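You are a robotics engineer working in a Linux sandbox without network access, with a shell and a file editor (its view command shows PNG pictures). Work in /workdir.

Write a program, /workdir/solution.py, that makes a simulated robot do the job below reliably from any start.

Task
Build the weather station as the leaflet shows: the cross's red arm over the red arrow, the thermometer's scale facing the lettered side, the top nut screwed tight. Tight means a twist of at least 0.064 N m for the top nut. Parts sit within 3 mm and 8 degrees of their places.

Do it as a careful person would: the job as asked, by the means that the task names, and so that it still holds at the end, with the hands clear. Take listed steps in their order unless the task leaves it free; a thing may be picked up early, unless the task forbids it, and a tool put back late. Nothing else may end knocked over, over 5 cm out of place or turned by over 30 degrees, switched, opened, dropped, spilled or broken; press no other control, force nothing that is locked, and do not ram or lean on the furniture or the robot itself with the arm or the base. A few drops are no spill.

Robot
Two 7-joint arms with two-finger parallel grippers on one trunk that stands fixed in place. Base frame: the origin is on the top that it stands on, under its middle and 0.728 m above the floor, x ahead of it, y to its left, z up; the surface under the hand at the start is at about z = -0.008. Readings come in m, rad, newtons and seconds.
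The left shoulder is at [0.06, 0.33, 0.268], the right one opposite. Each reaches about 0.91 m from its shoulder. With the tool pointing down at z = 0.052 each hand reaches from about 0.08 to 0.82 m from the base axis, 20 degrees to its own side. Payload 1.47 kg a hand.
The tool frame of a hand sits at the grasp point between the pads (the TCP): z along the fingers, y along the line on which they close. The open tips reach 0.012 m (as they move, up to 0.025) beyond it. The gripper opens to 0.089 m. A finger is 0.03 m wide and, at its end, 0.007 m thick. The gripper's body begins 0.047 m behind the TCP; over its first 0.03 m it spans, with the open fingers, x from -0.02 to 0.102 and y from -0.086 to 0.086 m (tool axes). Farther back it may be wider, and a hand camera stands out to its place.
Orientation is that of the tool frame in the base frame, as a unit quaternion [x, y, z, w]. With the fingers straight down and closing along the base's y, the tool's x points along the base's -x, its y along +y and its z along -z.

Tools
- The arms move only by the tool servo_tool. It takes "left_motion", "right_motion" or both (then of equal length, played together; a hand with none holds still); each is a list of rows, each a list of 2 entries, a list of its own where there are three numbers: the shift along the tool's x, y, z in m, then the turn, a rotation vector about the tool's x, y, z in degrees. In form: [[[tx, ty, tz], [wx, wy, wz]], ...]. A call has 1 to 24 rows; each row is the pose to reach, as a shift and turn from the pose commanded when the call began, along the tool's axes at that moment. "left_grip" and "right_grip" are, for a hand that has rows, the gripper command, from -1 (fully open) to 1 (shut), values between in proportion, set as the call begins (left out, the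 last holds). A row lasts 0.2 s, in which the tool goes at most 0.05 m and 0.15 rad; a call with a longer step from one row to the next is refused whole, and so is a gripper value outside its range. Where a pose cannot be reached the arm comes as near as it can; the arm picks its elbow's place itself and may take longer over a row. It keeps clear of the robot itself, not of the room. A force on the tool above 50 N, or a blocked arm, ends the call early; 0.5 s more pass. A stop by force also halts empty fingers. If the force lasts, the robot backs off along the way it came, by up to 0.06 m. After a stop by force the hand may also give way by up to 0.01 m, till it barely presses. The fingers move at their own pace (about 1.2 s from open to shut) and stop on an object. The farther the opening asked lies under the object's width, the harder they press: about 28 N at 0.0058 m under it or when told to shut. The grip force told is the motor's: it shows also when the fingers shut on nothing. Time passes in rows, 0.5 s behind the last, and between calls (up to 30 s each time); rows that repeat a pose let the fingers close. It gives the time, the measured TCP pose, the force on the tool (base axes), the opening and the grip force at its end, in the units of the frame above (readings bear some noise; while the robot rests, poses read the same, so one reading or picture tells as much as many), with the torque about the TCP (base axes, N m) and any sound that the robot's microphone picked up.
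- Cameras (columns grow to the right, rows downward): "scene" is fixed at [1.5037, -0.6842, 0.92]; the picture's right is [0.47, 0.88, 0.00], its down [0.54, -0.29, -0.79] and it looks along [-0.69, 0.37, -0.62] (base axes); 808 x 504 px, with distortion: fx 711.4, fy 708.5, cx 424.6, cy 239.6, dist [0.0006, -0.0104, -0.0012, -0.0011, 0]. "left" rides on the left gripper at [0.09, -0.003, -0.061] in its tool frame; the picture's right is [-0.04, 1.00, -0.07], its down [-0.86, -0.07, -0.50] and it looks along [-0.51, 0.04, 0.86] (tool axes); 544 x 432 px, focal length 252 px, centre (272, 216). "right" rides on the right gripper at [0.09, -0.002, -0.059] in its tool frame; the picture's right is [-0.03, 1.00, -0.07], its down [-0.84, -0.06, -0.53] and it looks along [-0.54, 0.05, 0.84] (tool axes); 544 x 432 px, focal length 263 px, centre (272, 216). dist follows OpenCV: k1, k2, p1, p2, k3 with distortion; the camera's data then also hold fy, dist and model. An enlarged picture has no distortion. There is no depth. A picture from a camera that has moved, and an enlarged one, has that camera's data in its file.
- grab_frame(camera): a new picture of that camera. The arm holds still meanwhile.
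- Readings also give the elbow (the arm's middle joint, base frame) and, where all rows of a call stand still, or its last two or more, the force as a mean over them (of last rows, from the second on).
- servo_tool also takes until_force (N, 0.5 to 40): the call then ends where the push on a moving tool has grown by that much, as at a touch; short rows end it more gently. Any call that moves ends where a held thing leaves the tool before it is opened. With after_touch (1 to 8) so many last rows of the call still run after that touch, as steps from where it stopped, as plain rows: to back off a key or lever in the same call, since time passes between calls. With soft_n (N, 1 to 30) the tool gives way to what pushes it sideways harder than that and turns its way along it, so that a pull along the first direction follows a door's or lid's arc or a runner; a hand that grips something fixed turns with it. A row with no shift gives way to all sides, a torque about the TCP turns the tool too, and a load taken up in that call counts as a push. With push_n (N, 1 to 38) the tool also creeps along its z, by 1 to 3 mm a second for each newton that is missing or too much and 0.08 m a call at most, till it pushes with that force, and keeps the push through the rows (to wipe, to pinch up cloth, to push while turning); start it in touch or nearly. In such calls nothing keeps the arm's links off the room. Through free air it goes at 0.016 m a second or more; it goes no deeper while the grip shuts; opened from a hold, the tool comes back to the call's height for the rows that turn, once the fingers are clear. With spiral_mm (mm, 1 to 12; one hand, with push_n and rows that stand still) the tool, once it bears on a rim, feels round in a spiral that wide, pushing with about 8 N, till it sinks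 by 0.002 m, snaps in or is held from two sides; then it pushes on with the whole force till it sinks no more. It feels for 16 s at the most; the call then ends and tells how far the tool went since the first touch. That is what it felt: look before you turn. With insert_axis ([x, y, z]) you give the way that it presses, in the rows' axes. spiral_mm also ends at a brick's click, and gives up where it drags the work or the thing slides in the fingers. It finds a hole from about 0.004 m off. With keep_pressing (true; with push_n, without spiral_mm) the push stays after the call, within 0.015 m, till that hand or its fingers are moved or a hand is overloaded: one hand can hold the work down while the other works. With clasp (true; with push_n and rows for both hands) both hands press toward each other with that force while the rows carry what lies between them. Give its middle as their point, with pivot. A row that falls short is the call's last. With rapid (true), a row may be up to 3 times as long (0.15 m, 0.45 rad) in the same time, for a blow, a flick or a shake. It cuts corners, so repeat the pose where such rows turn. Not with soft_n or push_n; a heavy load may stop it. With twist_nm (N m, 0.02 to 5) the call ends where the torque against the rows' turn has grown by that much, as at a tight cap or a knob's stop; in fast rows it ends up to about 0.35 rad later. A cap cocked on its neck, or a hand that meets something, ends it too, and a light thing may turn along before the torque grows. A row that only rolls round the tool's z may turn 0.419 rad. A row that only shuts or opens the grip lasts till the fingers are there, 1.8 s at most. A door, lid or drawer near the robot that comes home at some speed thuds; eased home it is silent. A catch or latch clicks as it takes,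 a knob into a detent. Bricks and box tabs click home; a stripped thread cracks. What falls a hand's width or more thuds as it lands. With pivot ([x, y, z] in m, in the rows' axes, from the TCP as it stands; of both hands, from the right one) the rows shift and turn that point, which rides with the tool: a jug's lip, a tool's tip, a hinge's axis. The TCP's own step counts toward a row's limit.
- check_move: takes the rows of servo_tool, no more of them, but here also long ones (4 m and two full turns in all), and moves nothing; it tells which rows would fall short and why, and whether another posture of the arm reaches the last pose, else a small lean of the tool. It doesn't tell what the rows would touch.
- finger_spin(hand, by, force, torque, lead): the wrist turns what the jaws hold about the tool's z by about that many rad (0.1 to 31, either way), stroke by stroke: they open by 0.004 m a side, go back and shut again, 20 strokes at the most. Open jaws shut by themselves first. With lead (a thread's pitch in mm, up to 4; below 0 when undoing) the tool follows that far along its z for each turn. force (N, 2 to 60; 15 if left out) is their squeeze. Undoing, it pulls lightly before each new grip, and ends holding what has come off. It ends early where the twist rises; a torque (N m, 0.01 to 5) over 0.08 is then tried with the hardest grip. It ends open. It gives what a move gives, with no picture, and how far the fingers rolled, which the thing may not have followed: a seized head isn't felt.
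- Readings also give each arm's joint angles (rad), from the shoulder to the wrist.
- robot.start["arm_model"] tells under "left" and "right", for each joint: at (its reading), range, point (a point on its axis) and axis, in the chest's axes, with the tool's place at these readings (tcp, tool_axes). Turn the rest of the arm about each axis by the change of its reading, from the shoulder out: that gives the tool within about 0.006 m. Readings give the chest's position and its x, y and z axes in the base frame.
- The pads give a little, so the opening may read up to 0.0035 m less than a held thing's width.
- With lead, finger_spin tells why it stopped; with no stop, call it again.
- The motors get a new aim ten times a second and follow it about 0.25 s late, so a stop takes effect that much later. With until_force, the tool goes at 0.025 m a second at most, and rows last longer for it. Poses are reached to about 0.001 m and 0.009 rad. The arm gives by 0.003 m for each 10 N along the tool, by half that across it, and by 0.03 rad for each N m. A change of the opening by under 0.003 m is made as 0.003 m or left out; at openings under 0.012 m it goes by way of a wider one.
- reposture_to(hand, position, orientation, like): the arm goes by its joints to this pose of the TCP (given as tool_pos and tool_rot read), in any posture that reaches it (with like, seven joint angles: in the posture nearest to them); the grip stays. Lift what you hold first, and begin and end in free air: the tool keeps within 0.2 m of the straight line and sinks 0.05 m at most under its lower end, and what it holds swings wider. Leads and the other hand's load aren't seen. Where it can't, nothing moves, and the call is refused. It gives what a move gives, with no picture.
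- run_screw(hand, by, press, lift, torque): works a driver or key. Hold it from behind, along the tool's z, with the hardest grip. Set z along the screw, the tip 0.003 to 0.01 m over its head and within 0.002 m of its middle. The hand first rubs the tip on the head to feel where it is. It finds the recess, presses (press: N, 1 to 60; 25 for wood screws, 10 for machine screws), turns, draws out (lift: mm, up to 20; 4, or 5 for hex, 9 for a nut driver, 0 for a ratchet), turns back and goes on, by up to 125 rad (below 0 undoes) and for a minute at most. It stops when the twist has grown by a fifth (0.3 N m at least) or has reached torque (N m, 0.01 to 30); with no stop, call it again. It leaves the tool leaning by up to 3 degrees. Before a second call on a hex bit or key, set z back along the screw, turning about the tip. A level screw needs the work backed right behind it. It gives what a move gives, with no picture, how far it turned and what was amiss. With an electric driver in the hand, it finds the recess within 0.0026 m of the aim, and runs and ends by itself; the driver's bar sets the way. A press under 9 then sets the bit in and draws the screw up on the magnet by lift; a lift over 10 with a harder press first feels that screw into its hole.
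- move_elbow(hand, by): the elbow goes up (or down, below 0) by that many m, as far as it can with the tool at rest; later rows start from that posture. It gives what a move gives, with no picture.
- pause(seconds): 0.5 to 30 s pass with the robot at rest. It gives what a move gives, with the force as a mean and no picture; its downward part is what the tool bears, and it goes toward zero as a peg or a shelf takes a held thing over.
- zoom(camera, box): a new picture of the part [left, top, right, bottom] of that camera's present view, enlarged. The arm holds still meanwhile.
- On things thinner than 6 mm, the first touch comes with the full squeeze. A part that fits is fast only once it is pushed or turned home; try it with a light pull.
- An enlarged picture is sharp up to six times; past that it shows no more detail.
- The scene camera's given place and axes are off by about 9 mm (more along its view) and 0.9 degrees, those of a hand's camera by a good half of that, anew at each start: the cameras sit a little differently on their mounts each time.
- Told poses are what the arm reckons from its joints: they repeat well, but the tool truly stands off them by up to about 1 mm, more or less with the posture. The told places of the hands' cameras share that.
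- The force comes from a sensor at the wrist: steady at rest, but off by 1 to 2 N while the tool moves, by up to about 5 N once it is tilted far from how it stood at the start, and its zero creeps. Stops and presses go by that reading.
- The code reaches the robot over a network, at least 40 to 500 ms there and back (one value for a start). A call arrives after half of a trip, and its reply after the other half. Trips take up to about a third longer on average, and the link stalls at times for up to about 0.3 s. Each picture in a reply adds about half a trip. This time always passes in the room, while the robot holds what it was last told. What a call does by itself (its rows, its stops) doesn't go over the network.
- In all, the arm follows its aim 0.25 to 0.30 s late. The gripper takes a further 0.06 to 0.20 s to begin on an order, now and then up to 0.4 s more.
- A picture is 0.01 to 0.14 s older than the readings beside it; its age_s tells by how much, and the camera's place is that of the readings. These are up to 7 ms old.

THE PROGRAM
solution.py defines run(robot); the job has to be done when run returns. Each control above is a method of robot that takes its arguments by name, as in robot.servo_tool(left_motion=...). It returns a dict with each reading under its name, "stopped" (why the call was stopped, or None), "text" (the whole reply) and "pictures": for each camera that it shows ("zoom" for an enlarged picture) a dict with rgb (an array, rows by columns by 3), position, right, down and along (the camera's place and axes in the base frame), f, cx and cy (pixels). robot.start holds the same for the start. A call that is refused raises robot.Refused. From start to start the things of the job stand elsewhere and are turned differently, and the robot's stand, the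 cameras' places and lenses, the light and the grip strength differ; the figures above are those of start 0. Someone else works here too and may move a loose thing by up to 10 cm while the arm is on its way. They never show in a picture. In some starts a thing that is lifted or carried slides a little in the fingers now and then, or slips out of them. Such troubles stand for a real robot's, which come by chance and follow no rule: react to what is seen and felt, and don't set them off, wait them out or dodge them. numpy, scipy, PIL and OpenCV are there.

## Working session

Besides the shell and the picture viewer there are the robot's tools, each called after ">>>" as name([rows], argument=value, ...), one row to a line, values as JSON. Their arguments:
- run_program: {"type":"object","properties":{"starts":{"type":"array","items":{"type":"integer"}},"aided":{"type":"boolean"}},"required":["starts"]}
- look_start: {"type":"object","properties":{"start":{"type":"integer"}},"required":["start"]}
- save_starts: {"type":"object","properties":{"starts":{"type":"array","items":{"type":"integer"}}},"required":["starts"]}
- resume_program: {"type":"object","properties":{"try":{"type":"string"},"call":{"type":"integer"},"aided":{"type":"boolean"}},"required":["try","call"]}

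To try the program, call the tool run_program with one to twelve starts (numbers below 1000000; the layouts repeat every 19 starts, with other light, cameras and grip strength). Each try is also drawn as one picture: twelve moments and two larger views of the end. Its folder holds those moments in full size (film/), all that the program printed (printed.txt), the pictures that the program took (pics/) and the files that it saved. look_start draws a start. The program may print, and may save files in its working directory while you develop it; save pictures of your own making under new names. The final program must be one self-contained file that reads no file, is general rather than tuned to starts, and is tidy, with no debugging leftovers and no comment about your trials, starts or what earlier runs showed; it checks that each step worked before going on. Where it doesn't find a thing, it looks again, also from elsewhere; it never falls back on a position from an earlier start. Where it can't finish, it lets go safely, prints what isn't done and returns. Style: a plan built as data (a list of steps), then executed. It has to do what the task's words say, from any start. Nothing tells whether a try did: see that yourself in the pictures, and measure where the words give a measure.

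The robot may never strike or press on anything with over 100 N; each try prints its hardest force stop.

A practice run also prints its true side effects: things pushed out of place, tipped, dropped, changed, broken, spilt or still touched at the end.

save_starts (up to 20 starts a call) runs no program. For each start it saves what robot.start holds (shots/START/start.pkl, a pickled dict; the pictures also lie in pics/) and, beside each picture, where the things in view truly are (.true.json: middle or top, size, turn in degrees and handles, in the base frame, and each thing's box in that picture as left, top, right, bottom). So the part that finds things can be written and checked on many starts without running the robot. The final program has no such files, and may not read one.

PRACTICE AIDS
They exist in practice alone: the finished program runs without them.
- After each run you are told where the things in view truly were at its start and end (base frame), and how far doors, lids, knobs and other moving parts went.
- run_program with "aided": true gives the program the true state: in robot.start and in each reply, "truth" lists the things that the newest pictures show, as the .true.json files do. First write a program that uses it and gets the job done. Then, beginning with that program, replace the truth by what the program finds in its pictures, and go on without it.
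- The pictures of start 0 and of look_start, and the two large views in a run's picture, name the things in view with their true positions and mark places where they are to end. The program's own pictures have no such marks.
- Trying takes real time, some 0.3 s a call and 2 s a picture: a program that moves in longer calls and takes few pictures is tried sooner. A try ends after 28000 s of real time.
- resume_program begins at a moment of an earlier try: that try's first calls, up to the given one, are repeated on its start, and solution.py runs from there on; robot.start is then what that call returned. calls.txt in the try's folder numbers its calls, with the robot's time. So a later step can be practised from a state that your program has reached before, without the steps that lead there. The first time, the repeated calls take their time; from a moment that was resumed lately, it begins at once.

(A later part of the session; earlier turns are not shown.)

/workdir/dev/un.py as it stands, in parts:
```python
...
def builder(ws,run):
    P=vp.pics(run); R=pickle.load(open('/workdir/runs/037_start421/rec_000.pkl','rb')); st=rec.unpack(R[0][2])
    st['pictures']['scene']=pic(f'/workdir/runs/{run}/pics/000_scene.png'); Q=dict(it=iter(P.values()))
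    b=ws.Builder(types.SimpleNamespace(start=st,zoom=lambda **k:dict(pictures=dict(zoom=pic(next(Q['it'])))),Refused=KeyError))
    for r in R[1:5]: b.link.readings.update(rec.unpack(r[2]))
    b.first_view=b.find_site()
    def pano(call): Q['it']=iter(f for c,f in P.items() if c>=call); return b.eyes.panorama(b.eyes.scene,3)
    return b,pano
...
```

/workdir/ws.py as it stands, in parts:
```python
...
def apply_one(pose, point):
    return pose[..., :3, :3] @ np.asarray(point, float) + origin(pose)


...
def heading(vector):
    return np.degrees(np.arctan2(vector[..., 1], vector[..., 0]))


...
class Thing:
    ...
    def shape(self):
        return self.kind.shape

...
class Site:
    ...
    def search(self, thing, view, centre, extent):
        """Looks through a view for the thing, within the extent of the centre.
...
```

>>> run_program(starts=[457,458,459,460,461,462,463,464,465,466,467,468])

```text
start 457: the program ran to its end; ended at 2214 s after 761 calls; force stops 0; side effects: none; picture: runs/043_start457/film.png
truly, at the start (base frame, m): mast middle [0.4, -0.563, 0.081], turned -100.0 degrees; direction cross middle [0.376, -0.703, 0.01], turned -112.0 degrees; spacer middle [0.501, -0.54, 0.01], turned 14.0 degrees; wind vane middle [0.63, -0.64, 0.015], turned 67.0 degrees; spacer middle [0.648, -0.301, 0.01], turned 79.0 degrees; wind cup rotor middle [0.674, 0.008, 0.016], turned -10.0 degrees; rain tube middle [0.452, 0.084, 0.031], turned -63.0 degrees; rain funnel middle [0.438, -0.022, 0.018], turned 75.0 degrees; thermometer middle [0.418, -0.169, 0.051], turned -93.0 degrees; top nut middle [0.654, -0.118, 0.01], turned -143.0 degrees; weather station base middle [0.499, -0.368, 0.016], turned 87.0 degrees;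 leaflet middle [0.229, -0.285, 0.126], turned 85.0 degrees; grey work board middle [0.519, -0.369, 0.008], turned 87.0 degrees; orange t-shirt middle [0.314, 0.233, 0.004], its own corners (two of the hem, then the upper outer ends) [[0.292, 0.344, 0.007], [0.367, 0.339, 0.001], [0.382, 0.26, 0.002], [0.253, 0.265, 0.004]], the middle of its top edge [0.315, 0.344, 0.002], 28% lying open
truly, at the end (base frame, m): mast middle [0.499, -0.368, 0.087], turned -96.0 degrees; direction cross middle [0.499, -0.368, 0.08], turned 88.0 degrees; spacer middle [0.499, -0.368, 0.128], turned 40.0 degrees; wind vane middle [0.499, -0.367, 0.117], turned 84.0 degrees; spacer middle [0.499, -0.368, 0.096], turned 71.0 degrees; wind cup rotor middle [0.509, -0.378, 0.15], turned -48.0 degrees; rain tube middle [0.495, -0.473, 0.05], turned -120.0 degrees; rain funnel middle [0.495, -0.473, 0.093], turned 58.0 degrees; thermometer middle [0.504, -0.262, 0.057], turned 87.0 degrees; top nut middle [0.499, -0.368, 0.161], turned -171.0 degrees; leaflet middle [0.229, -0.285, 0.126], turned 85.0 degrees
truly, parts that move: toy crane jib turns from 0 (shut) to 90 (open) degrees: 0 at the start, 0 to 0 on the way, 0 at the end
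Trouble: the leaflet is nowhere to be seen
Trouble: the leaflet is nowhere to be seen
The mast is in its place.
Trouble: the jaws did not close on the cross
Trouble: the jaws did not close on the cross
Trouble: the jaws did not close on the cross
Trouble: the jaws did not close on the cross
The cross is in its place.
The lower spacer is in its place.
The vane is in its place.
The upper spacer is in its place.
The rotor is in its place.
The nut is in its place.
The tube is in its place.
The funnel is in its place.
The thermometer is in its place.
The weather station is built.

start 458: the program ran to its end; ended at 880 s after 391 calls; force stops 0; side effects: none; picture: runs/043_start458/film.png
truly, at the start (base frame, m): mast middle [0.358, -0.298, 0.083], turned 160.0 degrees; direction cross middle [0.289, -0.435, 0.011], turned 100.0 degrees; spacer middle [0.531, -0.262, 0.011], turned -31.0 degrees; wind vane middle [0.488, -0.44, 0.016], turned 58.0 degrees; spacer middle [0.543, 0.249, 0.011], turned 99.0 degrees; wind cup rotor middle [0.721, 0.235, 0.017], turned 117.0 degrees; rain tube middle [0.535, 0.056, 0.041], turned 53.0 degrees; rain funnel middle [0.591, 0.316, 0.01], turned 122.0 degrees; thermometer middle [0.449, 0.087, 0.052], turned -103.0 degrees; top nut middle [0.475, 0.256, 0.011], turned -8.0 degrees; leaflet middle [0.207, -0.025, 0.127], turned 68.0 degrees; weather station base middle [0.492, -0.124, 0.017], turned 77.0 degrees; grey work board middle [0.511, -0.128, 0.009], turned 77.0 degrees
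truly, at the end (base frame, m): mast middle [0.492, -0.124, 0.089], turned 166.0 degrees; direction cross middle [0.492, -0.124, 0.081], turned 77.0 degrees; spacer middle [0.492, -0.124, 0.129], turned -17.0 degrees; wind vane middle [0.492, -0.124, 0.118], turned 90.0 degrees; spacer middle [0.492, -0.124, 0.097], turned 53.0 degrees; wind cup rotor middle [0.496, -0.11, 0.151], turned 75.0 degrees; rain tube middle [0.468, -0.227, 0.051], turned 75.0 degrees; rain funnel middle [0.469, -0.227, 0.094], turned 49.0 degrees; thermometer middle [0.516, -0.021, 0.058], turned 77.0 degrees; top nut middle [0.492, -0.124, 0.163], turned -43.0 degrees; orange t-shirt middle [0.421, 0.501, 0.005], its own corners (two of the hem, then the upper outer ends) [[0.419, 0.614, 0.008], [0.492, 0.595, 0.002], [0.492, 0.515, 0.004], [0.366, 0.544, 0.005]], the middle of its top edge [0.442, 0.61, 0.004], 28% lying open
The mast is in its place.
The cross is in its place.
The lower spacer is in its place.
The vane is in its place.
Trouble: the right arm did not get through: stopped in row 6 (right hand): the held thing left the tool; the commanded pose is now the measured one
The upper spacer is in its place.
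The rotor is in its place.
The nut is in its place.
Trouble: there is no clear way for the left arm
The tube is in its place.
The funnel is in its place.
Trouble: the thermometer did not go home
The thermometer is in its place.
The weather station is built.

start 459: the program ran to its end; ended at 956 s after 332 calls; force stops 0; side effects: none; picture: runs/043_start459/film.png
truly, at the start (base frame, m): mast middle [0.371, -0.204, 0.086], turned 178.0 degrees; direction cross middle [0.312, -0.372, 0.015], turned -133.0 degrees; spacer middle [0.402, -0.161, 0.015], turned 122.0 degrees; wind vane middle [0.549, -0.426, 0.02], turned -34.0 degrees; spacer middle [0.338, 0.25, 0.006], turned 129.0 degrees; wind cup rotor middle [0.685, 0.347, 0.02], turned -18.0 degrees; rain tube middle [0.438, 0.121, 0.044], turned -79.0 degrees; rain funnel middle [0.619, 0.182, 0.022], turned -42.0 degrees; thermometer middle [0.438, 0.185, 0.056], turned -100.0 degrees; top nut middle [0.571, 0.414, 0.006], turned -115.0 degrees; weather station base middle [0.494, -0.022, 0.021], turned 80.0 degrees; grey work board middle [0.513, -0.026, 0.012], turned 80.0 degrees; leaflet middle [0.197, -0.021, 0.13], turned 88.0 degrees
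truly, at the end (base frame, m): mast middle [0.494, -0.022, 0.092], turned 170.0 degrees; direction cross middle [0.494, -0.022, 0.085], turned 80.0 degrees; spacer middle [0.494, -0.022, 0.1], turned 125.0 degrees; wind vane middle [0.495, -0.022, 0.121], turned 5.0 degrees; spacer middle [0.494, -0.022, 0.132], turned 104.0 degrees; wind cup rotor middle [0.48, -0.027, 0.154], turned -159.0 degrees; rain tube middle [0.476, -0.126, 0.054], turned -91.0 degrees; rain funnel middle [0.476, -0.126, 0.097], turned -52.0 degrees; thermometer middle [0.512, 0.081, 0.062], turned 80.0 degrees; top nut middle [0.494, -0.022, 0.166], turned -174.0 degrees; orange t-shirt middle [0.385, 0.597, 0.008], its own corners (two of the hem, then the upper outer ends) [[0.376, 0.71, 0.011], [0.45, 0.696, 0.005], [0.455, 0.615, 0.007], [0.327, 0.636, 0.008]], the middle of its top edge [0.399, 0.707, 0.007], 28% lying open
The mast is in its place.
The cross is in its place.
The lower spacer is in its place.
The vane is in its place.
The upper spacer is in its place.
The rotor is in its place.
The nut is in its place.
The tube is in its place.
The funnel is in its place.
The thermometer is in its place.
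The weather station is built.

start 460: the program ran to its end; ended at 1440 s after 555 calls; force stops 0; side effects: none; picture: runs/043_start460/film.png
truly, at the start (base frame, m): mast middle [0.536, -0.214, 0.082], turned -38.0 degrees; direction cross middle [0.631, -0.317, 0.011], turned 100.0 degrees; spacer middle [0.541, 0.098, 0.011], turned 59.0 degrees; wind vane middle [0.765, -0.207, 0.016], turned -125.0 degrees; spacer middle [0.267, -0.05, 0.011], turned 165.0 degrees; wind cup rotor middle [0.281, 0.193, 0.017], turned 147.0 degrees; rain tube middle [0.074, 0.238, 0.032], turned -46.0 degrees; rain funnel middle [0.391, 0.147, 0.019], turned -80.0 degrees; thermometer middle [0.226, 0.03, 0.052], turned -38.0 degrees; top nut middle [0.16, 0.174, 0.011], turned 106.0 degrees; leaflet middle [0.246, -0.281, 0.127], turned 134.0 degrees; weather station base middle [0.435, -0.02, 0.017], turned 142.0 degrees; toy till power switch middle [0.274, -0.661, -0.087], slid to 0.0 (shut 0.0, open 0.016); grey work board middle [0.447, -0.004, 0.009], turned 142.0 degrees; toy till total key middle [0.363, -0.739, -0.094], slid to -0.0 (shut 0.0, open 0.003); toy till four key middle [0.257, -0.699, -0.094], slid to -0.0 (shut 0.0, open 0.003)
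truly, at the end (base frame, m): mast middle [0.435, -0.02, 0.088], turned -39.0 degrees; direction cross middle [0.435, -0.02, 0.081], turned 143.0 degrees; spacer middle [0.435, -0.021, 0.097], turned 12.0 degrees; wind vane middle [0.435, -0.021, 0.118], turned -98.0 degrees; spacer middle [0.435, -0.02, 0.129], turned 156.0 degrees; wind cup rotor middle [0.427, -0.009, 0.151], turned 127.0 degrees; rain tube middle [0.518, -0.085, 0.051], turned 51.0 degrees; rain funnel middle [0.518, -0.085, 0.094], turned -82.0 degrees; thermometer middle [0.353, 0.045, 0.058], turned 142.0 degrees; top nut middle [0.435, -0.02, 0.162], turned 55.0 degrees; leaflet middle [0.246, -0.281, 0.127], turned 134.0 degrees
truly, parts that move: toy till power switch slides from 0 (shut) to 16 (open) mm: 0 at the start, 0 to 0 on the way, 0 at the end; toy till total key slides from 0 (shut) to 3 (open) mm: -0 at the start, -0 to -0 on the way, -0 at the end; toy till four key slides from 0 (shut) to 3 (open) mm: -0 at the start, -0 to -0 on the way, -0 at the end
Trouble: there is no clear way for the left arm
Trouble: there is no clear way for the left arm
Trouble: there is no clear way for the left arm
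Trouble: there is no clear way for the left arm
Trouble: there is no clear way for the left arm
The mast is in its place.
Trouble: the right arm did not get through: stopped in row 9 (right hand): the held thing left the tool; the commanded pose is now the measured one
The cross is in its place.
The lower spacer is in its place.
The vane is in its place.
The upper spacer is in its place.
The rotor is in its place.
The nut is in its place.
Trouble: the right arm did not get through: stopped in row 9 (right hand): the held thing left the tool; the commanded pose is now the measured one
The tube is in its place.
Trouble: the left arm did not get through: stopped in row 5 (left hand): the held thing left the tool; the commanded pose is now the measured one
The funnel is in its place.
The thermometer is in its place.
The weather station is built.

start 461: the program ran to its end; ended at 1023 s after 417 calls; force stops 0; side effects: none; picture: runs/043_start461/film.png
truly, at the start (base frame, m): mast middle [0.371, -0.174, 0.079], turned 75.0 degrees; direction cross middle [0.313, -0.274, 0.008], turned -176.0 degrees; spacer middle [0.553, -0.207, 0.008], turned -16.0 degrees; wind vane middle [0.549, -0.294, 0.013], turned -102.0 degrees; spacer middle [0.645, 0.215, 0.008], turned 179.0 degrees; wind cup rotor middle [0.505, 0.276, 0.013], turned -146.0 degrees; rain tube middle [0.379, 0.197, 0.037], turned 44.0 degrees; rain funnel middle [0.394, 0.349, 0.015], turned 145.0 degrees; thermometer middle [0.425, 0.218, 0.049], turned -98.0 degrees; top nut middle [0.59, 0.159, 0.008], turned -124.0 degrees; weather station base middle [0.488, 0.012, 0.014], turned 82.0 degrees; leaflet middle [0.192, 0.115, 0.123], turned 81.0 degrees; grey work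 board middle [0.508, 0.009, 0.005], turned 82.0 degrees
truly, at the end (base frame, m): mast middle [0.488, 0.012, 0.085], turned 79.0 degrees; direction cross middle [0.488, 0.012, 0.078], turned 80.0 degrees; spacer middle [0.488, 0.012, 0.125], turned 3.0 degrees; wind vane middle [0.488, 0.011, 0.114], turned -72.0 degrees; spacer middle [0.488, 0.012, 0.093], turned 153.0 degrees; wind cup rotor middle [0.474, 0.011, 0.147], turned -175.0 degrees; rain tube middle [0.474, -0.092, 0.047], turned 4.0 degrees; rain funnel middle [0.474, -0.092, 0.09], turned 92.0 degrees; thermometer middle [0.503, 0.116, 0.055], turned 82.0 degrees; top nut middle [0.488, 0.012, 0.159], turned -146.0 degrees
The mast is in its place.
The cross is in its place.
The lower spacer is in its place.
The vane is in its place.
The upper spacer is in its place.
The rotor is in its place.
The nut is in its place.
The tube is in its place.
The funnel is in its place.
The thermometer is in its place.
The weather station is built.

start 462: the program ran to its end; ended at 932 s after 354 calls; force stops 0; side effects: none; picture: runs/043_start462/film.png
truly, at the start (base frame, m): mast middle [0.346, -0.197, 0.086], turned 173.0 degrees; direction cross middle [0.363, -0.377, 0.015], turned 141.0 degrees; spacer middle [0.602, -0.18, 0.015], turned -40.0 degrees; wind vane middle [0.495, -0.41, 0.02], turned 168.0 degrees; spacer middle [0.475, 0.175, 0.015], turned 22.0 degrees; wind cup rotor middle [0.621, 0.134, 0.021], turned -50.0 degrees; rain tube middle [0.446, 0.299, 0.044], turned -52.0 degrees; rain funnel middle [0.587, 0.416, 0.013], turned 172.0 degrees; thermometer middle [0.443, 0.186, 0.056], turned -104.0 degrees; top nut middle [0.686, 0.222, 0.015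], turned -160.0 degrees; weather station base middle [0.482, -0.026, 0.021], turned 76.0 degrees; leaflet middle [0.181, 0.038, 0.13], turned 73.0 degrees; grey work board middle [0.502, -0.03, 0.012], turned 76.0 degrees
truly, at the end (base frame, m): mast middle [0.482, -0.026, 0.092], turned 162.0 degrees; direction cross middle [0.482, -0.025, 0.085], turned 72.0 degrees; spacer middle [0.482, -0.026, 0.101], turned -27.0 degrees; wind vane middle [0.481, -0.026, 0.121], turned -153.0 degrees; spacer middle [0.483, -0.026, 0.132], turned 3.0 degrees; wind cup rotor middle [0.485, -0.04, 0.154], turned -77.0 degrees; rain tube middle [0.457, -0.127, 0.054], turned -43.0 degrees; rain funnel middle [0.457, -0.127, 0.097], turned 113.0 degrees; thermometer middle [0.508, 0.076, 0.062], turned 76.0 degrees; top nut middle [0.482, -0.026, 0.166], turned -123.0 degrees; orange t-shirt middle [0.423, 0.6, 0.008], its own corners (two of the hem, then the upper outer ends) [[0.423, 0.713, 0.011], [0.496, 0.693, 0.005], [0.494, 0.613, 0.007], [0.368, 0.644, 0.008]], the middle of its top edge [0.446, 0.709, 0.007], 28% lying open
The mast is in its place.
The cross is in its place.
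The lower spacer is in its place.
The vane is in its place.
The upper spacer is in its place.
The rotor is in its place.
Trouble: the nut has moved in the fingers
Trouble: the nut has to be taken anew
Trouble: the nut was not where it had been
The nut is in its place.
The tube is in its place.
The funnel is in its place.
The thermometer is in its place.
The weather station is built.

start 463: the program ran to its end; ended at 834 s after 314 calls; force stops 0; side effects: none; picture: runs/043_start463/film.png
truly, at the start (base frame, m): mast middle [0.388, -0.18, 0.087], turned 170.0 degrees; direction cross middle [0.449, -0.312, 0.016], turned 111.0 degrees; spacer middle [0.566, 0.011, 0.016], turned 162.0 degrees; wind vane middle [0.593, -0.371, 0.021], turned 178.0 degrees; spacer middle [0.367, 0.315, 0.007], turned 33.0 degrees; wind cup rotor middle [0.605, 0.378, 0.022], turned 117.0 degrees; rain tube middle [0.393, 0.125, 0.045], turned -154.0 degrees; rain funnel middle [0.452, 0.395, 0.023], turned 176.0 degrees; thermometer middle [0.429, 0.213, 0.057], turned -96.0 degrees; top nut middle [0.314, 0.304, 0.007], turned -32.0 degrees; leaflet middle [0.216, -0.012, 0.131], turned 85.0 degrees; weather station base middle [0.499, 0.009, 0.022], turned 84.0 degrees; orange t-shirt middle [0.348, 0.62, 0.01], its own corners (two of the hem, then the upper outer ends) [[0.332, 0.732, 0.012], [0.407, 0.723, 0.006], [0.417, 0.642, 0.008], [0.288, 0.655, 0.01]], the middle of its top edge [0.355, 0.731, 0.008], 28% lying open; grey work board middle [0.518, 0.007, 0.013], turned 84.0 degrees
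truly, at the end (base frame, m): mast middle [0.498, 0.009, 0.093], turned 171.0 degrees; direction cross middle [0.498, 0.009, 0.086], turned 81.0 degrees; spacer middle [0.498, 0.009, 0.134], turned 149.0 degrees; wind vane middle [0.498, 0.009, 0.123], turned -144.0 degrees; spacer middle [0.499, 0.009, 0.102], turned -6.0 degrees; wind cup rotor middle [0.501, 0.023, 0.155], turned 81.0 degrees; rain tube middle [0.487, -0.095, 0.055], turned -135.0 degrees; rain funnel middle [0.488, -0.095, 0.098], turned 90.0 degrees; thermometer middle [0.51, 0.114, 0.063], turned 84.0 degrees; top nut middle [0.498, 0.009, 0.167], turned -61.0 degrees; orange t-shirt middle [0.348, 0.62, 0.01], its own corners (two of the hem, then the upper outer ends) [[0.332, 0.732, 0.012], [0.407, 0.723, 0.006], [0.417, 0.642, 0.008], [0.288, 0.655, 0.01]], the middle of its top edge [0.355, 0.731, 0.008], 28% lying open
The mast is in its place.
The cross is in its place.
The lower spacer is in its place.
The vane is in its place.
Trouble: there is no clear way for the left arm
The upper spacer is in its place.
The rotor is in its place.
The nut is in its place.
The tube is in its place.
The funnel is in its place.
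The thermometer is in its place.
The weather station is built.

start 464: the program ran to its end; ended at 1052 s after 389 calls; force stops 0; side effects: none; picture: runs/043_start464/film.png
truly, at the start (base frame, m): mast middle [0.417, -0.195, 0.087], turned 77.0 degrees; direction cross middle [0.421, -0.365, 0.016], turned -61.0 degrees; spacer middle [0.653, -0.07, 0.016], turned -72.0 degrees; wind vane middle [0.624, -0.401, 0.021], turned -48.0 degrees; spacer middle [0.415, 0.092, 0.016], turned -132.0 degrees; wind cup rotor middle [0.577, 0.409, 0.017], turned -82.0 degrees; rain tube middle [0.637, 0.074, 0.046], turned -58.0 degrees; rain funnel middle [0.355, 0.312, 0.015], turned -78.0 degrees; thermometer middle [0.454, 0.199, 0.057], turned -95.0 degrees; top nut middle [0.492, 0.269, 0.016], turned -47.0 degrees; leaflet middle [0.259, 0.019, 0.132], turned 84.0 degrees; weather station base middle [0.525, -0.004, 0.022], turned 85.0 degrees; grey work board middle [0.545, -0.006, 0.014], turned 85.0 degrees
truly, at the end (base frame, m): mast middle [0.525, -0.004, 0.093], turned 82.0 degrees; direction cross middle [0.525, -0.004, 0.086], turned 84.0 degrees; spacer middle [0.525, -0.004, 0.134], turned -62.0 degrees; wind vane middle [0.526, -0.004, 0.123], turned -7.0 degrees; spacer middle [0.525, -0.004, 0.102], turned -138.0 degrees; wind cup rotor middle [0.517, -0.015, 0.156], turned -125.0 degrees; rain tube middle [0.515, -0.109, 0.056], turned -81.0 degrees; rain funnel middle [0.515, -0.109, 0.099], turned 154.0 degrees; thermometer middle [0.535, 0.1, 0.063], turned 85.0 degrees; top nut middle [0.525, -0.004, 0.167], turned -83.0 degrees; orange t-shirt middle [0.369, 0.605, 0.01], its own corners (two of the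 hem, then the upper outer ends) [[0.351, 0.717, 0.013], [0.426, 0.708, 0.007], [0.437, 0.628, 0.008], [0.308, 0.64, 0.01]], the middle of its top edge [0.374, 0.716, 0.008], 28% lying open
The mast is in its place.
The cross is in its place.
The lower spacer is in its place.
Trouble: the right arm did not get through: stopped in row 8 (right hand): the held thing left the tool; the commanded pose is now the measured one
Trouble: the right arm did not get through: stopped in row 10 (right hand): the held thing left the tool; the commanded pose is now the measured one
The vane is in its place.
The upper spacer is in its place.
The rotor is in its place.
The nut is in its place.
The tube is in its place.
Trouble: the funnel was not where it had been
The funnel is in its place.
The thermometer is in its place.
The weather station is built.

start 465: the program ran to its end; ended at 1082 s after 464 calls; force stops 0; side effects: none; picture: runs/043_start465/film.png
truly, at the start (base frame, m): mast middle [0.416, -0.548, 0.079], turned 7.0 degrees; direction cross middle [0.448, -0.675, 0.007], turned -149.0 degrees; spacer middle [0.618, -0.438, 0.007], turned -24.0 degrees; wind vane middle [0.651, -0.74, 0.012], turned -143.0 degrees; spacer middle [0.551, 0.095, -0.002], turned -109.0 degrees; wind cup rotor middle [0.667, 0.01, 0.013], turned -10.0 degrees; rain tube middle [0.6, -0.201, 0.037], turned -56.0 degrees; rain funnel middle [0.571, -0.065, 0.015], turned -12.0 degrees; thermometer middle [0.42, -0.153, 0.048], turned -91.0 degrees; top nut middle [0.303, -0.079, -0.002], turned 12.0 degrees; leaflet middle [0.25, -0.326, 0.123], turned 89.0 degrees; weather station base middle [0.508, -0.349, 0.013], turned 89.0 degrees; grey work board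 middle [0.528, -0.349, 0.005], turned 89.0 degrees; orange t-shirt middle [0.301, 0.245, 0.001], its own corners (two of the hem, then the upper outer ends) [[0.274, 0.355, 0.004], [0.349, 0.353, -0.002], [0.367, 0.274, 0.0], [0.238, 0.274, 0.001]], the middle of its top edge [0.297, 0.356, 0.0], 28% lying open
truly, at the end (base frame, m): mast middle [0.508, -0.35, 0.085], turned -5.0 degrees; direction cross middle [0.508, -0.35, 0.077], turned 86.0 degrees; spacer middle [0.508, -0.35, 0.093], turned -24.0 degrees; wind vane middle [0.508, -0.35, 0.114], turned -85.0 degrees; spacer middle [0.508, -0.35, 0.125], turned -168.0 degrees; wind cup rotor middle [0.514, -0.362, 0.147], turned -61.0 degrees; rain tube middle [0.502, -0.456, 0.047], turned -48.0 degrees; rain funnel middle [0.503, -0.456, 0.09], turned -75.0 degrees; thermometer middle [0.514, -0.245, 0.054], turned 86.0 degrees; top nut middle [0.508, -0.35, 0.159], turned -166.0 degrees; leaflet middle [0.25, -0.326, 0.123], turned 89.0 degrees
The mast is in its place.
Trouble: the right arm did not get through: stopped in row 11 (right hand): the held thing left the tool; the commanded pose is now the measured one
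The cross is in its place.
The lower spacer is in its place.
Trouble: the vane did not go home
The vane is in its place.
The upper spacer is in its place.
The rotor is in its place.
Trouble: the nut has to be taken another way
The nut is in its place.
The tube is in its place.
The funnel is in its place.
The thermometer is in its place.
The weather station is built.

start 466: the program ran to its end; ended at 1058 s after 397 calls; force stops 0; side effects: none; picture: runs/043_start466/film.png
truly, at the start (base frame, m): mast middle [0.52, -0.53, 0.079], turned 105.0 degrees; direction cross middle [0.6, -0.686, 0.008], turned 12.0 degrees; spacer middle [0.721, -0.247, 0.008], turned 0.0 degrees; wind vane middle [0.766, -0.589, 0.013], turned 123.0 degrees; spacer middle [0.689, -0.056, 0.008], turned 52.0 degrees; wind cup rotor middle [0.591, 0.102, 0.014], turned 104.0 degrees; rain tube middle [0.41, 0.002, 0.037], turned -71.0 degrees; rain funnel middle [0.449, 0.122, 0.006], turned 47.0 degrees; thermometer middle [0.452, -0.14, 0.049], turned -80.0 degrees; top nut middle [0.418, -0.166, 0.008], turned 128.0 degrees; leaflet middle [0.291, -0.387, 0.124], turned 108.0 degrees; weather station base middle [0.574, -0.317, 0.014], turned 100.0 degrees
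truly, at the end (base frame, m): mast middle [0.574, -0.317, 0.085], turned 96.0 degrees; direction cross middle [0.574, -0.317, 0.078], turned 96.0 degrees; spacer middle [0.574, -0.317, 0.094], turned -6.0 degrees; wind vane middle [0.574, -0.317, 0.115], turned 96.0 degrees; spacer middle [0.574, -0.317, 0.126], turned 28.0 degrees; wind cup rotor middle [0.579, -0.304, 0.148], turned 66.0 degrees; rain tube middle [0.591, -0.421, 0.047], turned 117.0 degrees; rain funnel middle [0.591, -0.422, 0.09], turned -19.0 degrees; thermometer middle [0.556, -0.213, 0.055], turned 100.0 degrees; top nut middle [0.574, -0.317, 0.159], turned -85.0 degrees; leaflet middle [0.291, -0.387, 0.124], turned 108.0 degrees
The mast is in its place.
Trouble: the right arm did not get through: stopped in row 8 (right hand): the held thing left the tool; the commanded pose is now the measured one
The cross is in its place.
The lower spacer is in its place.
The vane is in its place.
The upper spacer is in its place.
The rotor is in its place.
The nut is in its place.
The tube is in its place.
The funnel is in its place.
The thermometer is in its place.
The weather station is built.

start 467: the program ran to its end; ended at 1270 s after 478 calls; force stops 0; side effects: none; picture: runs/043_start467/film.png
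truly, at the start (base frame, m): mast middle [0.289, -0.059, 0.079], turned -125.0 degrees; direction cross middle [0.221, -0.188, 0.008], turned 102.0 degrees; spacer middle [0.467, -0.22, 0.008], turned -46.0 degrees; wind vane middle [0.377, -0.286, 0.013], turned -106.0 degrees; spacer middle [0.538, 0.356, -0.001], turned -62.0 degrees; wind cup rotor middle [0.646, 0.017, 0.013], turned 145.0 degrees; rain tube middle [0.776, 0.237, 0.037], turned -73.0 degrees; rain funnel middle [0.652, 0.487, 0.006], turned -57.0 degrees; thermometer middle [0.554, 0.234, 0.049], turned -132.0 degrees; top nut middle [0.5, 0.212, 0.008], turned 18.0 degrees; leaflet middle [0.248, 0.239, 0.123], turned 65.0 degrees; grey work board middle [0.504, 0.015, 0.005], turned 48.0 degrees; weather station base middle [0.49, 0.029, 0.014], turned 48.0 degrees
truly, at the end (base frame, m): mast middle [0.49, 0.029, 0.085], turned -136.0 degrees; direction cross middle [0.49, 0.029, 0.078], turned 46.0 degrees; spacer middle [0.49, 0.029, 0.093], turned -30.0 degrees; wind vane middle [0.489, 0.029, 0.114], turned -165.0 degrees; spacer middle [0.49, 0.028, 0.125], turned -106.0 degrees; wind cup rotor middle [0.479, 0.038, 0.147], turned 136.0 degrees; rain tube middle [0.419, -0.05, 0.047], turned -50.0 degrees; rain funnel middle [0.419, -0.051, 0.09], turned -113.0 degrees; thermometer middle [0.56, 0.106, 0.055], turned 48.0 degrees; top nut middle [0.49, 0.029, 0.159], turned 14.0 degrees; toy crane jib middle [0.017, 0.535, 0.135], turned to 0.0 degrees (shut 0.0, open 90.0); leaflet middle [0.248, 0.239, 0.123], turned 65.0 degrees; toy crane crank middle [-0.018, 0.555, 0.169], turned to -0.0 degrees (shut 0.0, open 720.0)
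truly, parts that move: toy crane jib turns from 0 (shut) to 90 (open) degrees: 0 at the start, 0 to 0 on the way, 0 at the end; toy crane crank turns from 0 (shut) to 720 (open) degrees: -0 at the start, -0 to -0 on the way, -0 at the end
The mast is in its place.
The cross is in its place.
The lower spacer is in its place.
Trouble: the right arm did not get through: stopped in row 10 (right hand): the held thing left the tool; the commanded pose is now the measured one
The vane is in its place.
The upper spacer is in its place.
The rotor is in its place.
The nut is in its place.
The tube is in its place.
The funnel is in its place.
The thermometer is in its place.
The weather station is built.

start 468: the program ran to its end; ended at 1016 s after 410 calls; force stops 0; side effects: none; picture: runs/043_start468/film.png
truly, at the start (base frame, m): mast middle [0.451, -0.605, 0.079], turned -88.0 degrees; direction cross middle [0.42, -0.7, 0.008], turned 102.0 degrees; spacer middle [0.619, -0.476, 0.008], turned 13.0 degrees; wind vane middle [0.705, -0.723, 0.013], turned 73.0 degrees; spacer middle [0.408, -0.142, 0.008], turned 109.0 degrees; wind cup rotor middle [0.602, -0.057, 0.014], turned -168.0 degrees; rain tube middle [0.471, 0.047, 0.028], turned -3.0 degrees; rain funnel middle [0.678, -0.182, 0.015], turned -126.0 degrees; thermometer middle [0.436, -0.21, 0.049], turned -88.0 degrees; top nut middle [0.498, -0.118, 0.008], turned -83.0 degrees; leaflet middle [0.24, -0.31, 0.123], turned 85.0 degrees; weather station base middle [0.533, -0.402, 0.014], turned 92.0 degrees; orange t-shirt middle [0.298, 0.181, 0.002], its own corners (two of the hem, then the upper outer ends) [[0.267, 0.29, 0.004], [0.342, 0.291, -0.002], [0.364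, 0.213, 0.0], [0.234, 0.208, 0.002]], the middle of its top edge [0.29, 0.292, 0.0], 28% lying open; grey work board middle [0.553, -0.401, 0.005], turned 92.0 degrees
truly, at the end (base frame, m): mast middle [0.534, -0.402, 0.085], turned -88.0 degrees; direction cross middle [0.534, -0.402, 0.078], turned 95.0 degrees; spacer middle [0.534, -0.402, 0.126], turned 21.0 degrees; wind vane middle [0.534, -0.403, 0.115], turned -87.0 degrees; spacer middle [0.534, -0.402, 0.094], turned 70.0 degrees; wind cup rotor middle [0.521, -0.395, 0.148], turned 152.0 degrees; rain tube middle [0.538, -0.507, 0.047], turned -25.0 degrees; rain funnel middle [0.538, -0.507, 0.09], turned -168.0 degrees; thermometer middle [0.53, -0.297, 0.055], turned 92.0 degrees; top nut middle [0.534, -0.402, 0.159], turned -117.0 degrees; leaflet middle [0.24, -0.31, 0.123], turned 85.0 degrees
The mast is in its place.
The cross is in its place.
The lower spacer is in its place.
Trouble: the right arm did not get through: stopped in row 17 (right hand): the held thing left the tool; the commanded pose is now the measured one
Trouble: the vane has to be taken another way
The vane is in its place.
The upper spacer is in its place.
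The rotor is in its place.
The nut is in its place.
Trouble: the right arm did not get through: stopped in row 11 (right hand): the held thing left the tool; the commanded pose is now the measured one
The tube is in its place.
The funnel is in its place.
Trouble: the thermometer has moved in the fingers
The thermometer is in its place.
The weather station is built.
```

View /workdir/runs/043_start457/film.png

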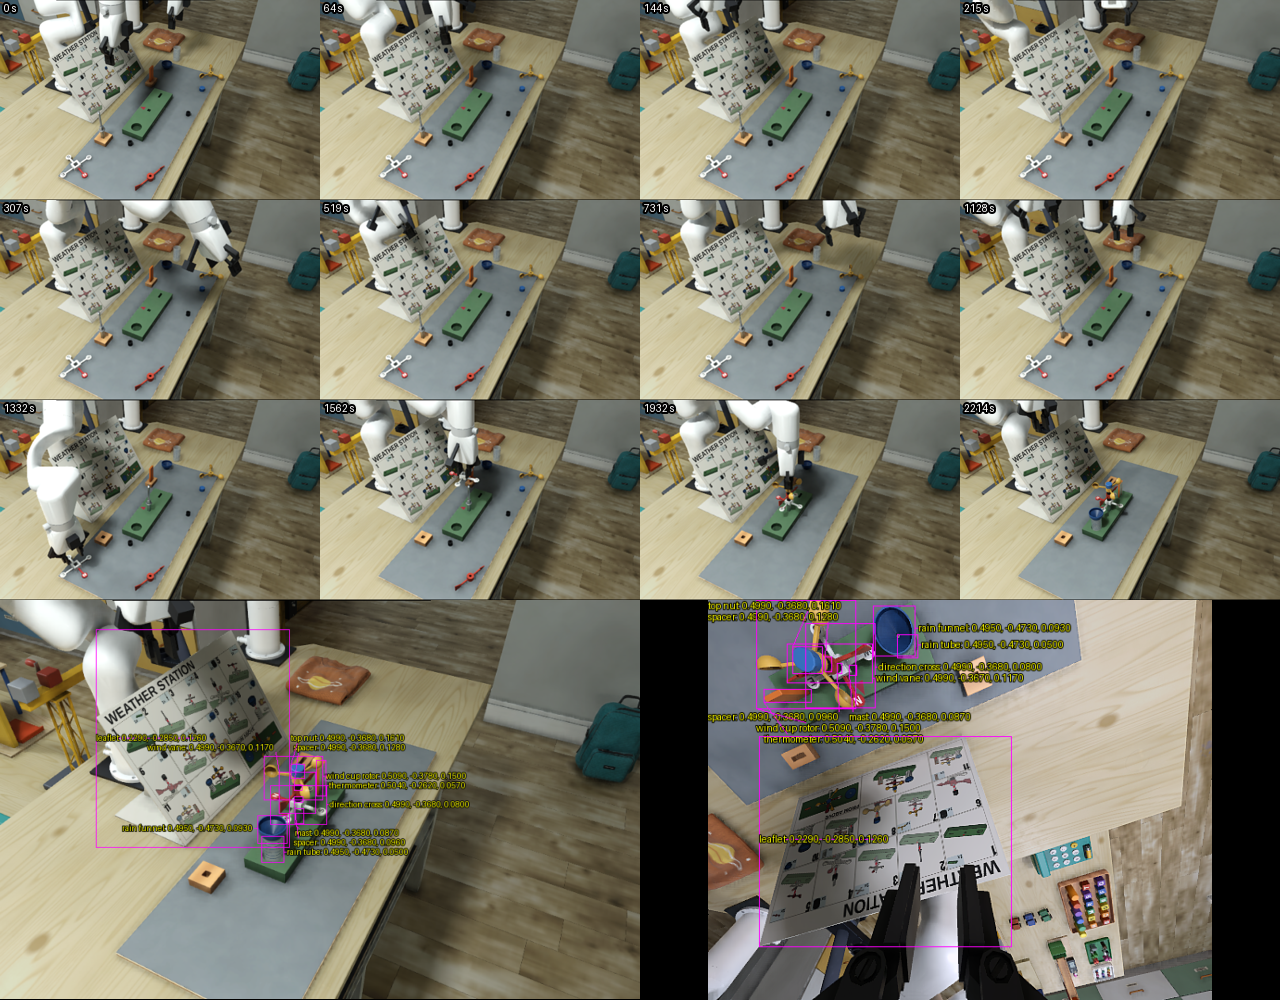

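```bash
cd /workdir; cat dev/un.py dev/vp.py | cut -c1-220; wc -l runs/043_start457/calls.txt; ls runs/043_start457/pics | wc -l; head -12 runs/043_start457/calls.txt | cut -c1-200
```

```text
"""offline Builder on the pictures of an unaided run (arms taken to be at rest)"""
import sys,json,pickle,types,time; sys.path.insert(0,'/workdir')
import cv2,numpy as np,vp,rec
def pic(f): return dict(json.load(open(f[:-4]+'.json')),rgb=cv2.imread(f)[...,::-1].copy())
def builder(ws,run):
    P=vp.pics(run); R=pickle.load(open('/workdir/runs/037_start421/rec_000.pkl','rb')); st=rec.unpack(R[0][2])
    st['pictures']['scene']=pic(f'/workdir/runs/{run}/pics/000_scene.png'); Q=dict(it=iter(P.values()))
    b=ws.Builder(types.SimpleNamespace(start=st,zoom=lambda **k:dict(pictures=dict(zoom=pic(next(Q['it'])))),Refused=KeyError))
    for r in R[1:5]: b.link.readings.update(rec.unpack(r[2]))
    b.first_view=b.find_site()
    def pano(call): Q['it']=iter(f for c,f in P.items() if c>=call); return b.eyes.panorama(b.eyes.scene,3)
    return b,pano
if __name__=='__main__':
    import ws; from ws import *
    b,pano=builder(ws,'039_start449'); v=pano(79); c=b.things['cross']; b.things['mast'].pose=b.site.seat(PLAN[0]); b.things['mast'].fitted=True; c.lose(); c.lost_at=np.array([.5,-.56,.2])
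    sp=blobs(v,'red',.009,b.site.centre[2]+.004,b.site.centre,.65); H=origin(b.things['mast holder'].pose)
    for i,s in enumerate(sp):
        if norm(s-H)<.09: print(i,(s-H).round(3),v.shows(s[None],b.site.bodies(c)))
    t=time.time(); print([(round(s,2),(origin(p)-H).round(3).tolist(),round(lean(p))) for s,p in b.site.search(c,v,b.site.centre,.65)],time.time()-t)
"""vp.py RUN i j [cols] [w]: the zoom pictures of calls i..j of an unaided run -> dev/v.png"""
import cv2,numpy as np,glob,sys,os
def pics(run):
    d=f'/workdir/runs/{run}/'
    F=sorted(glob.glob(d+'pics/*_zoom.png'),key=lambda f:int(os.path.basename(f).split('_')[0]))
    C=[int(l.split()[0]) for l in open(d+'calls.txt') if l.strip().endswith('zoom')]
    return dict(zip(C,F))
if __name__=='__main__':
    P=pics(sys.argv[1]); i,j=map(int,sys.argv[2:4]); cols=int(sys.argv[4]) if len(sys.argv)>4 else 3; w=int(sys.argv[5]) if len(sys.argv)>5 else 400
    ims=[cv2.putText(cv2.resize(cv2.imread(f),(w,w*432//544),interpolation=cv2.INTER_AREA),str(c),(3,18),0,.6,(0,255,255),2) for c,f in P.items() if i<=c<=j]
    ims+=[0*ims[0]]*(-len(ims)%cols)
    cv2.imwrite('/workdir/dev/v.png',np.vstack([np.hstack(ims[k:k+cols]) for k in range(0,len(ims),cols)])); print(len(ims))
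761 runs/043_start457/calls.txt
602
1 2.2 s servo_tool
2 3.9 s servo_tool
3 8.2 s reposture_to
4 11.8 s reposture_to
5 12.1 s zoom
6 12.6 s zoom
7 13.2 s zoom
8 13.7 s zoom
9 14.3 s zoom
10 14.9 s zoom
11 15.5 s zoom
12 16.0 s zoom
```

```bash
cd /workdir; sed -n '/    def search/,/^$/p' src/60_site.py | head -5 >/dev/null; awk '/    def search/{f=1} f{print} /return ranked\(found\)/{if(f) exit}' src/60_site.py; grep -n "LEAFLET" -A6 src/20_shapes.py; sed -n '/^COLOURS/,/^}/p;/^def blobs/,/^def /p' src/30_vision.py src/20_shapes.py
```

```text
    def search(self, thing, view, centre, extent):
        """Looks through a view for the thing, within the extent of the centre.
        Gives (agreement, pose) for each likely place, best first."""
        kind = thing.kind if self.holder(thing) else thing.kind.packed
        shape, bodies = kind.shape, self.bodies(thing)
        colour, anchor, radius = kind.spot.colour, np.multiply(kind.spot.point, MM), kind.spot.radius * MM

        def astray(points):
            outside = 0 * points[..., 0] if self.base is None else self.outside("board", points)
            return abs(outside - np.clip(outside, *np.multiply(kind.off_board, MM)))

        def examine(spot, rest):
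            guesses = shift(spot) @ kind.attitudes(rest, 4) @ shift(-anchor)
            turning = len(guesses) > 1
            grain = max(shape.radius / 32 * turning, 0.7 * MM)
            score, pose = lock_on(shape, [self.laid(shape, guess, anchor, view) for guess in guesses],
                                  view, bodies, 1.6 * radius, grain)
            if score < GLIMPSED:
                return 0, pose
            pose = refine(shape, self.laid(shape, pose, shape.middle, view), [view], bodies,
                          (0.01, 0.01, 0.0005, 0.3, 0.3, 5 * turning), (3 * grain, 1.5 * grain, max(grain / 2, MM)))
            middle = apply_one(pose, shape.middle)
            if not view.shows(middle[None], bodies)[0] or view.shows(apply(pose, shape.skin), bodies).mean() < 0.5:
                return 0, pose
            return agreement(shape, pose, view, bodies) - 0.03 * (rest != 0) - 0.5 * astray(middle), pose

        def scour(rest):
            """The spot that goes with the best fit of the whole outline, anywhere near where the thing was lost."""
            guesses = shift(np.append(thing.lost_at[:2], height)) @ kind.attitudes(rest, 6) @ shift(-shape.middle)
            return apply_one(lock_on(shape, guesses, view, [], 0.15, max(shape.radius / 32, MM))[1], anchor)

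        height = centre[2] + anchor[2] - shape.corners[:, 2].min()
        spots = blobs(view, colour, radius, height, centre, extent)
        if thing.name in PARTS:
            raised = view.lands(view.project(spots), height + BASE_HEIGHT)
            perched = np.flatnonzero(self.ground(raised) > centre[2] + 0.01)
            spots = np.insert(spots, perched, raised[perched], axis=0)
        spots = spots[view.shows(spots, bodies) & (astray(spots) < 0.17)]
        spots = spots[np.argsort(astray(spots) > 0, kind="stable")][:kind.spot.rivals]
        if thing.lost_at is not None and view.camera.name == "scene":
            spots = itertools.chain(spots, map(scour, kind.rests))
        found = []
        for spot in spots:
            found.append(ranked(examine(spot, rest) for rest in kind.rests)[0])
            if found[-1][0] > max(SURE, shape.typical) and not shape.clear:
                break
        return ranked(item for item in found if item[0] > GLIMPSED)


146:LEAFLET = leaflet_shape()
147-MAST = Shape([("", block((-5.8, 5.8), (-5.8, 5.8), (0, 75.4))), ("", lathe((11.9, 58.4), (11.9, 59.3), (11.2, 60))),
148-              ("", lathe((4, 76), (4, 148), (3.15, 150), sides=24))], [(circle(11.2, 60), Z, None)])
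149-MAST_HOLDER = Shape([("amber", block((-25, 25), (-25, 25), (-4, 15.5)))])
150-CROSS = cross_shape()
151-SPACER = Shape([("black", lathe((9, 0), (9, 16)))], bored(4.5, 16))
152-VANE = Shape([("red", lathe((12, 0), (12, 16))),
def blobs(view, colour, radius, height, centre, extent):
    """Points at this height, within the extent of the centre, that show a spot of the colour; best first."""
    pitch = max(2 * MM, radius / 6)
    line = np.arange(-extent, extent, pitch)
    grid = np.dstack([*np.meshgrid(line + centre[0], line + centre[1]), np.full((len(line),) * 2, height)])
    grain = view.grain(np.append(centre[:2], height))
    patch = view.patch(grid[::4, ::4].reshape(-1, 3), 0.02, 0.6 * MM if colour == "striped" else max(grain, MM))
    likeness = cv2.blur(patch.likeness(colour), (3, 3))
    plan = cv2.remap(likeness, patch.project(grid).astype(np.float32), None, cv2.INTER_LINEAR)
    inside, around = (cv2.GaussianBlur(plan, (0, 0), size * radius / pitch) for size in (0.6, 2))
    spots = inside - 0.6 * around
    peaks = (spots == maximum_filter(spots, round(2 * radius / pitch))) & (spots > 0.03)
    return grid[peaks][np.argsort(-spots[peaks])]


# ---------------------------------------------------------------------------
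# Shapes: unions of convex solids, with the edges and colours that a camera sees.
# The builders take millimetres; a finished shape is in metres.
# ---------------------------------------------------------------------------

CURVE, CREASE, LINE = range(3)


def block(*ranges):
```

```bash
cd /workdir; export OMP_NUM_THREADS=1 OPENBLAS_NUM_THREADS=1; cat > /tmp/c.py <<'E'
import un,ws; from ws import *
b,pano=un.builder(ws,'043_start457'); v=b.first_view; L=b.things['leaflet']
print([n for n,t in b.things.items() if t.pose is None], b.eyes.scene.grey)
for s,p in b.site.search(L,v,b.site.centre,.65)[:6]: print(round(s,2),apply_one(p,L.shape.middle).round(3),round(heading(p[:3,0])))
cv2.imwrite('/workdir/dev/v.png',cv2.resize(v.rgb[...,::-1],None,fx=.45,fy=.45,interpolation=cv2.INTER_AREA))
E
dev/py /tmp/c.py
```

```text
['leaflet', 'tube'] [90. 97. 96.]
0.5 [ 0.377 -0.33   0.155] -23
0.47 [ 0.24  -0.28   0.146] 85
0.44 [ 0.276 -0.486  0.146] 96
0.41 [ 0.333 -0.293  0.146] 4
0.39 [ 0.267 -0.513  0.146] 100
0.38 [ 0.268 -0.403  0.146] 98
```

View /workdir/dev/v.png

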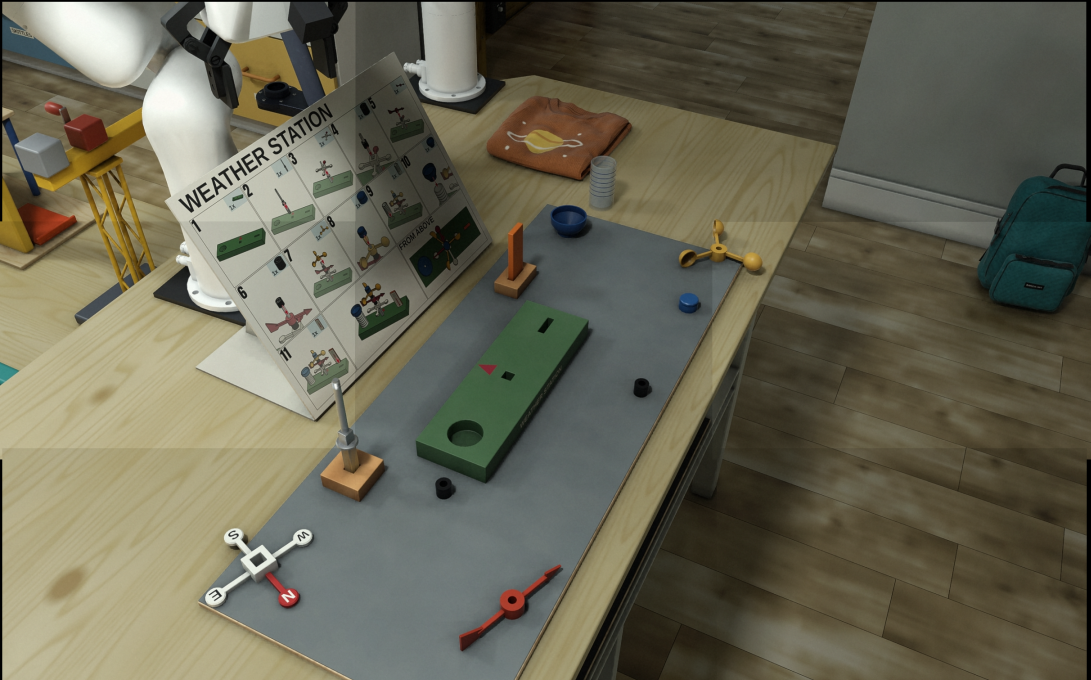

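```bash
cd /workdir; sed -n '/^def leaflet_shape/,/^$/p' src/20_shapes.py; sed -n '/    def likeness/,/^$/p;/^def score_maps/,/^def joint/p;/^def slide/,/^def agreement/p' src/30_vision.py; grep -n "HUES" -A6 src/30_vision.py | head -20
```

```text
def leaflet_shape():
    face = shift((0, -96, 3)) @ turn(X, 60)
    picture = apply(face, rectangle((47, 194), (24, 71), 0))
    return Shape([("", apply(face, block((-210, 210), (0, 303), (-3, 0))))], [(picture, face[:3, 2], "green")])

    def likeness(self, colour):
        """For each pixel, from 0 to 1, how well it has the named colour."""
        if colour == "striped":
            tone = cv2.GaussianBlur(self.tone[..., 0], (0, 0), 0.7)
            return ramp(cv2.morphologyEx(tone, cv2.MORPH_BLACKHAT, np.ones((5, 5))), 0.04, 0.12)
        hue, saturation, value = np.moveaxis(self.hsv, -1, 0)
        if colour == "black":
            return ramp(value, 0.72, 0.5) * ramp(saturation * value, 0.25, 0.15)
        if colour == "white":
            return ramp(value, 0.8, 1.2) * ramp(saturation, 0.35, 0.2)
        if colour == "cream":
            return ramp(value, 0.6, 0.9) * ramp(saturation, 0.6, 0.45)
        low, high, vivid = HUES[colour]
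        off = abs(wrap(hue - (low + high) / 2)) - (high - low) / 2
        return ramp(off, 4, -3) * ramp(saturation, vivid - 0.1, vivid + 0.08) * ramp(value, 0.15, 0.3)

def score_maps(shape, guesses, view, bodies, span, grain):
    """A patch of the view, and for each guessed pose how well it fits there when shifted by up to the span."""
    patch = view.patch(apply(np.array(guesses), shape.corners).reshape(-1, 3), span + 6 * grain, grain)
    steps = round(span / patch.grain(apply_one(guesses[0], shape.middle)))
    colours = sorted(set(shape.colour) - {""})
    layers = np.concatenate([patch.contours] + [patch.likeness(colour)[None] for colour in colours])
    windows = np.lib.stride_tricks.sliding_window_view(
        np.pad(layers, ((0, 0), (steps, steps), (steps, steps))), (2 * steps + 1,) * 2, (1, 2))

    def mean(layer, pixels, weights):
        u, v = np.round(pixels).astype(int).T
        return np.tensordot(weights / (weights.sum() + 3), windows[layer, v, u], 1)

    maps = []
    for pose in guesses:
        index, pixels, normals = outline(shape, pose, patch, bodies)
        direction = np.round(heading(normals) * DIRECTIONS / 180).astype(int) % DIRECTIONS
        rarity = np.sqrt(len(index) / DIRECTIONS / np.bincount(direction)[direction])
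        score = mean(direction + DIRECTIONS * (shape.kind[index] == LINE), pixels, rarity)
        if colours:
            index, facing = visible_skin(shape, pose, patch, bodies)
            pixels = patch.project(apply(pose, shape.skin[index]))
            shares = [np.minimum(mean(2 * DIRECTIONS + i, pixels[own], facing[own]) / MATT_SHARE, 1)
                      for i, colour in enumerate(colours) if facing[own := shape.colour[index] == colour].sum() > 3]
            score = np.sqrt(score * np.mean(shares or [0], axis=0))
        maps.append(score)
    return patch, np.array(maps)


def joint_scores(shape, guesses, views, bodies, offsets, grain):
def slide(shape, guesses, view, bodies, span, grain, up=Z):
    """Slides each guessed pose over the picture by up to the span, at its height. Gives its best (score, pose)."""
    patch, maps = score_maps(shape, guesses, view, bodies, span, grain)
    found = []
    for pose, score in zip(guesses, maps):
        offset = np.flip(np.unravel_index(score.argmax(), score.shape)) - len(score) // 2
        middle = apply_one(pose, shape.middle)
        moved = patch.lands(patch.project(middle) + offset, middle @ up, up)
        found.append((float(score.max()), shift(moved - middle) @ pose))
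    return found


def lock_on(shape, guesses, view, bodies, span, grain, up=Z):
    return ranked(slide(shape, guesses, view, bodies, span, grain, up))[0]


def agreement(shape, pose, view, bodies):
7:HUES = {"red": (-18, 24, 0.45), "orange": (3, 39, 0.55), "amber": (16, 49, 0.5), "yellow": (27, 60, 0.52),
8-        "green": (75, 160, 0.2), "blue": (195, 245, 0.3)}
9-MATT_SHARE = 0.6    # so much of a surface shows its colour at least; the rest may shine
10-DIRECTIONS = 8
11-
12-
13-def ramp(values, low, high):
--
113:        low, high, vivid = HUES[colour]
114-        off = abs(wrap(hue - (low + high) / 2)) - (high - low) / 2
115-        return ramp(off, 4, -3) * ramp(saturation, vivid - 0.1, vivid + 0.08) * ramp(value, 0.15, 0.3)
116-
117-    @cached_property
118-    def contours(self):
119-        """For each direction a map of the edges across it, then for each a map of the dark lines."""
```

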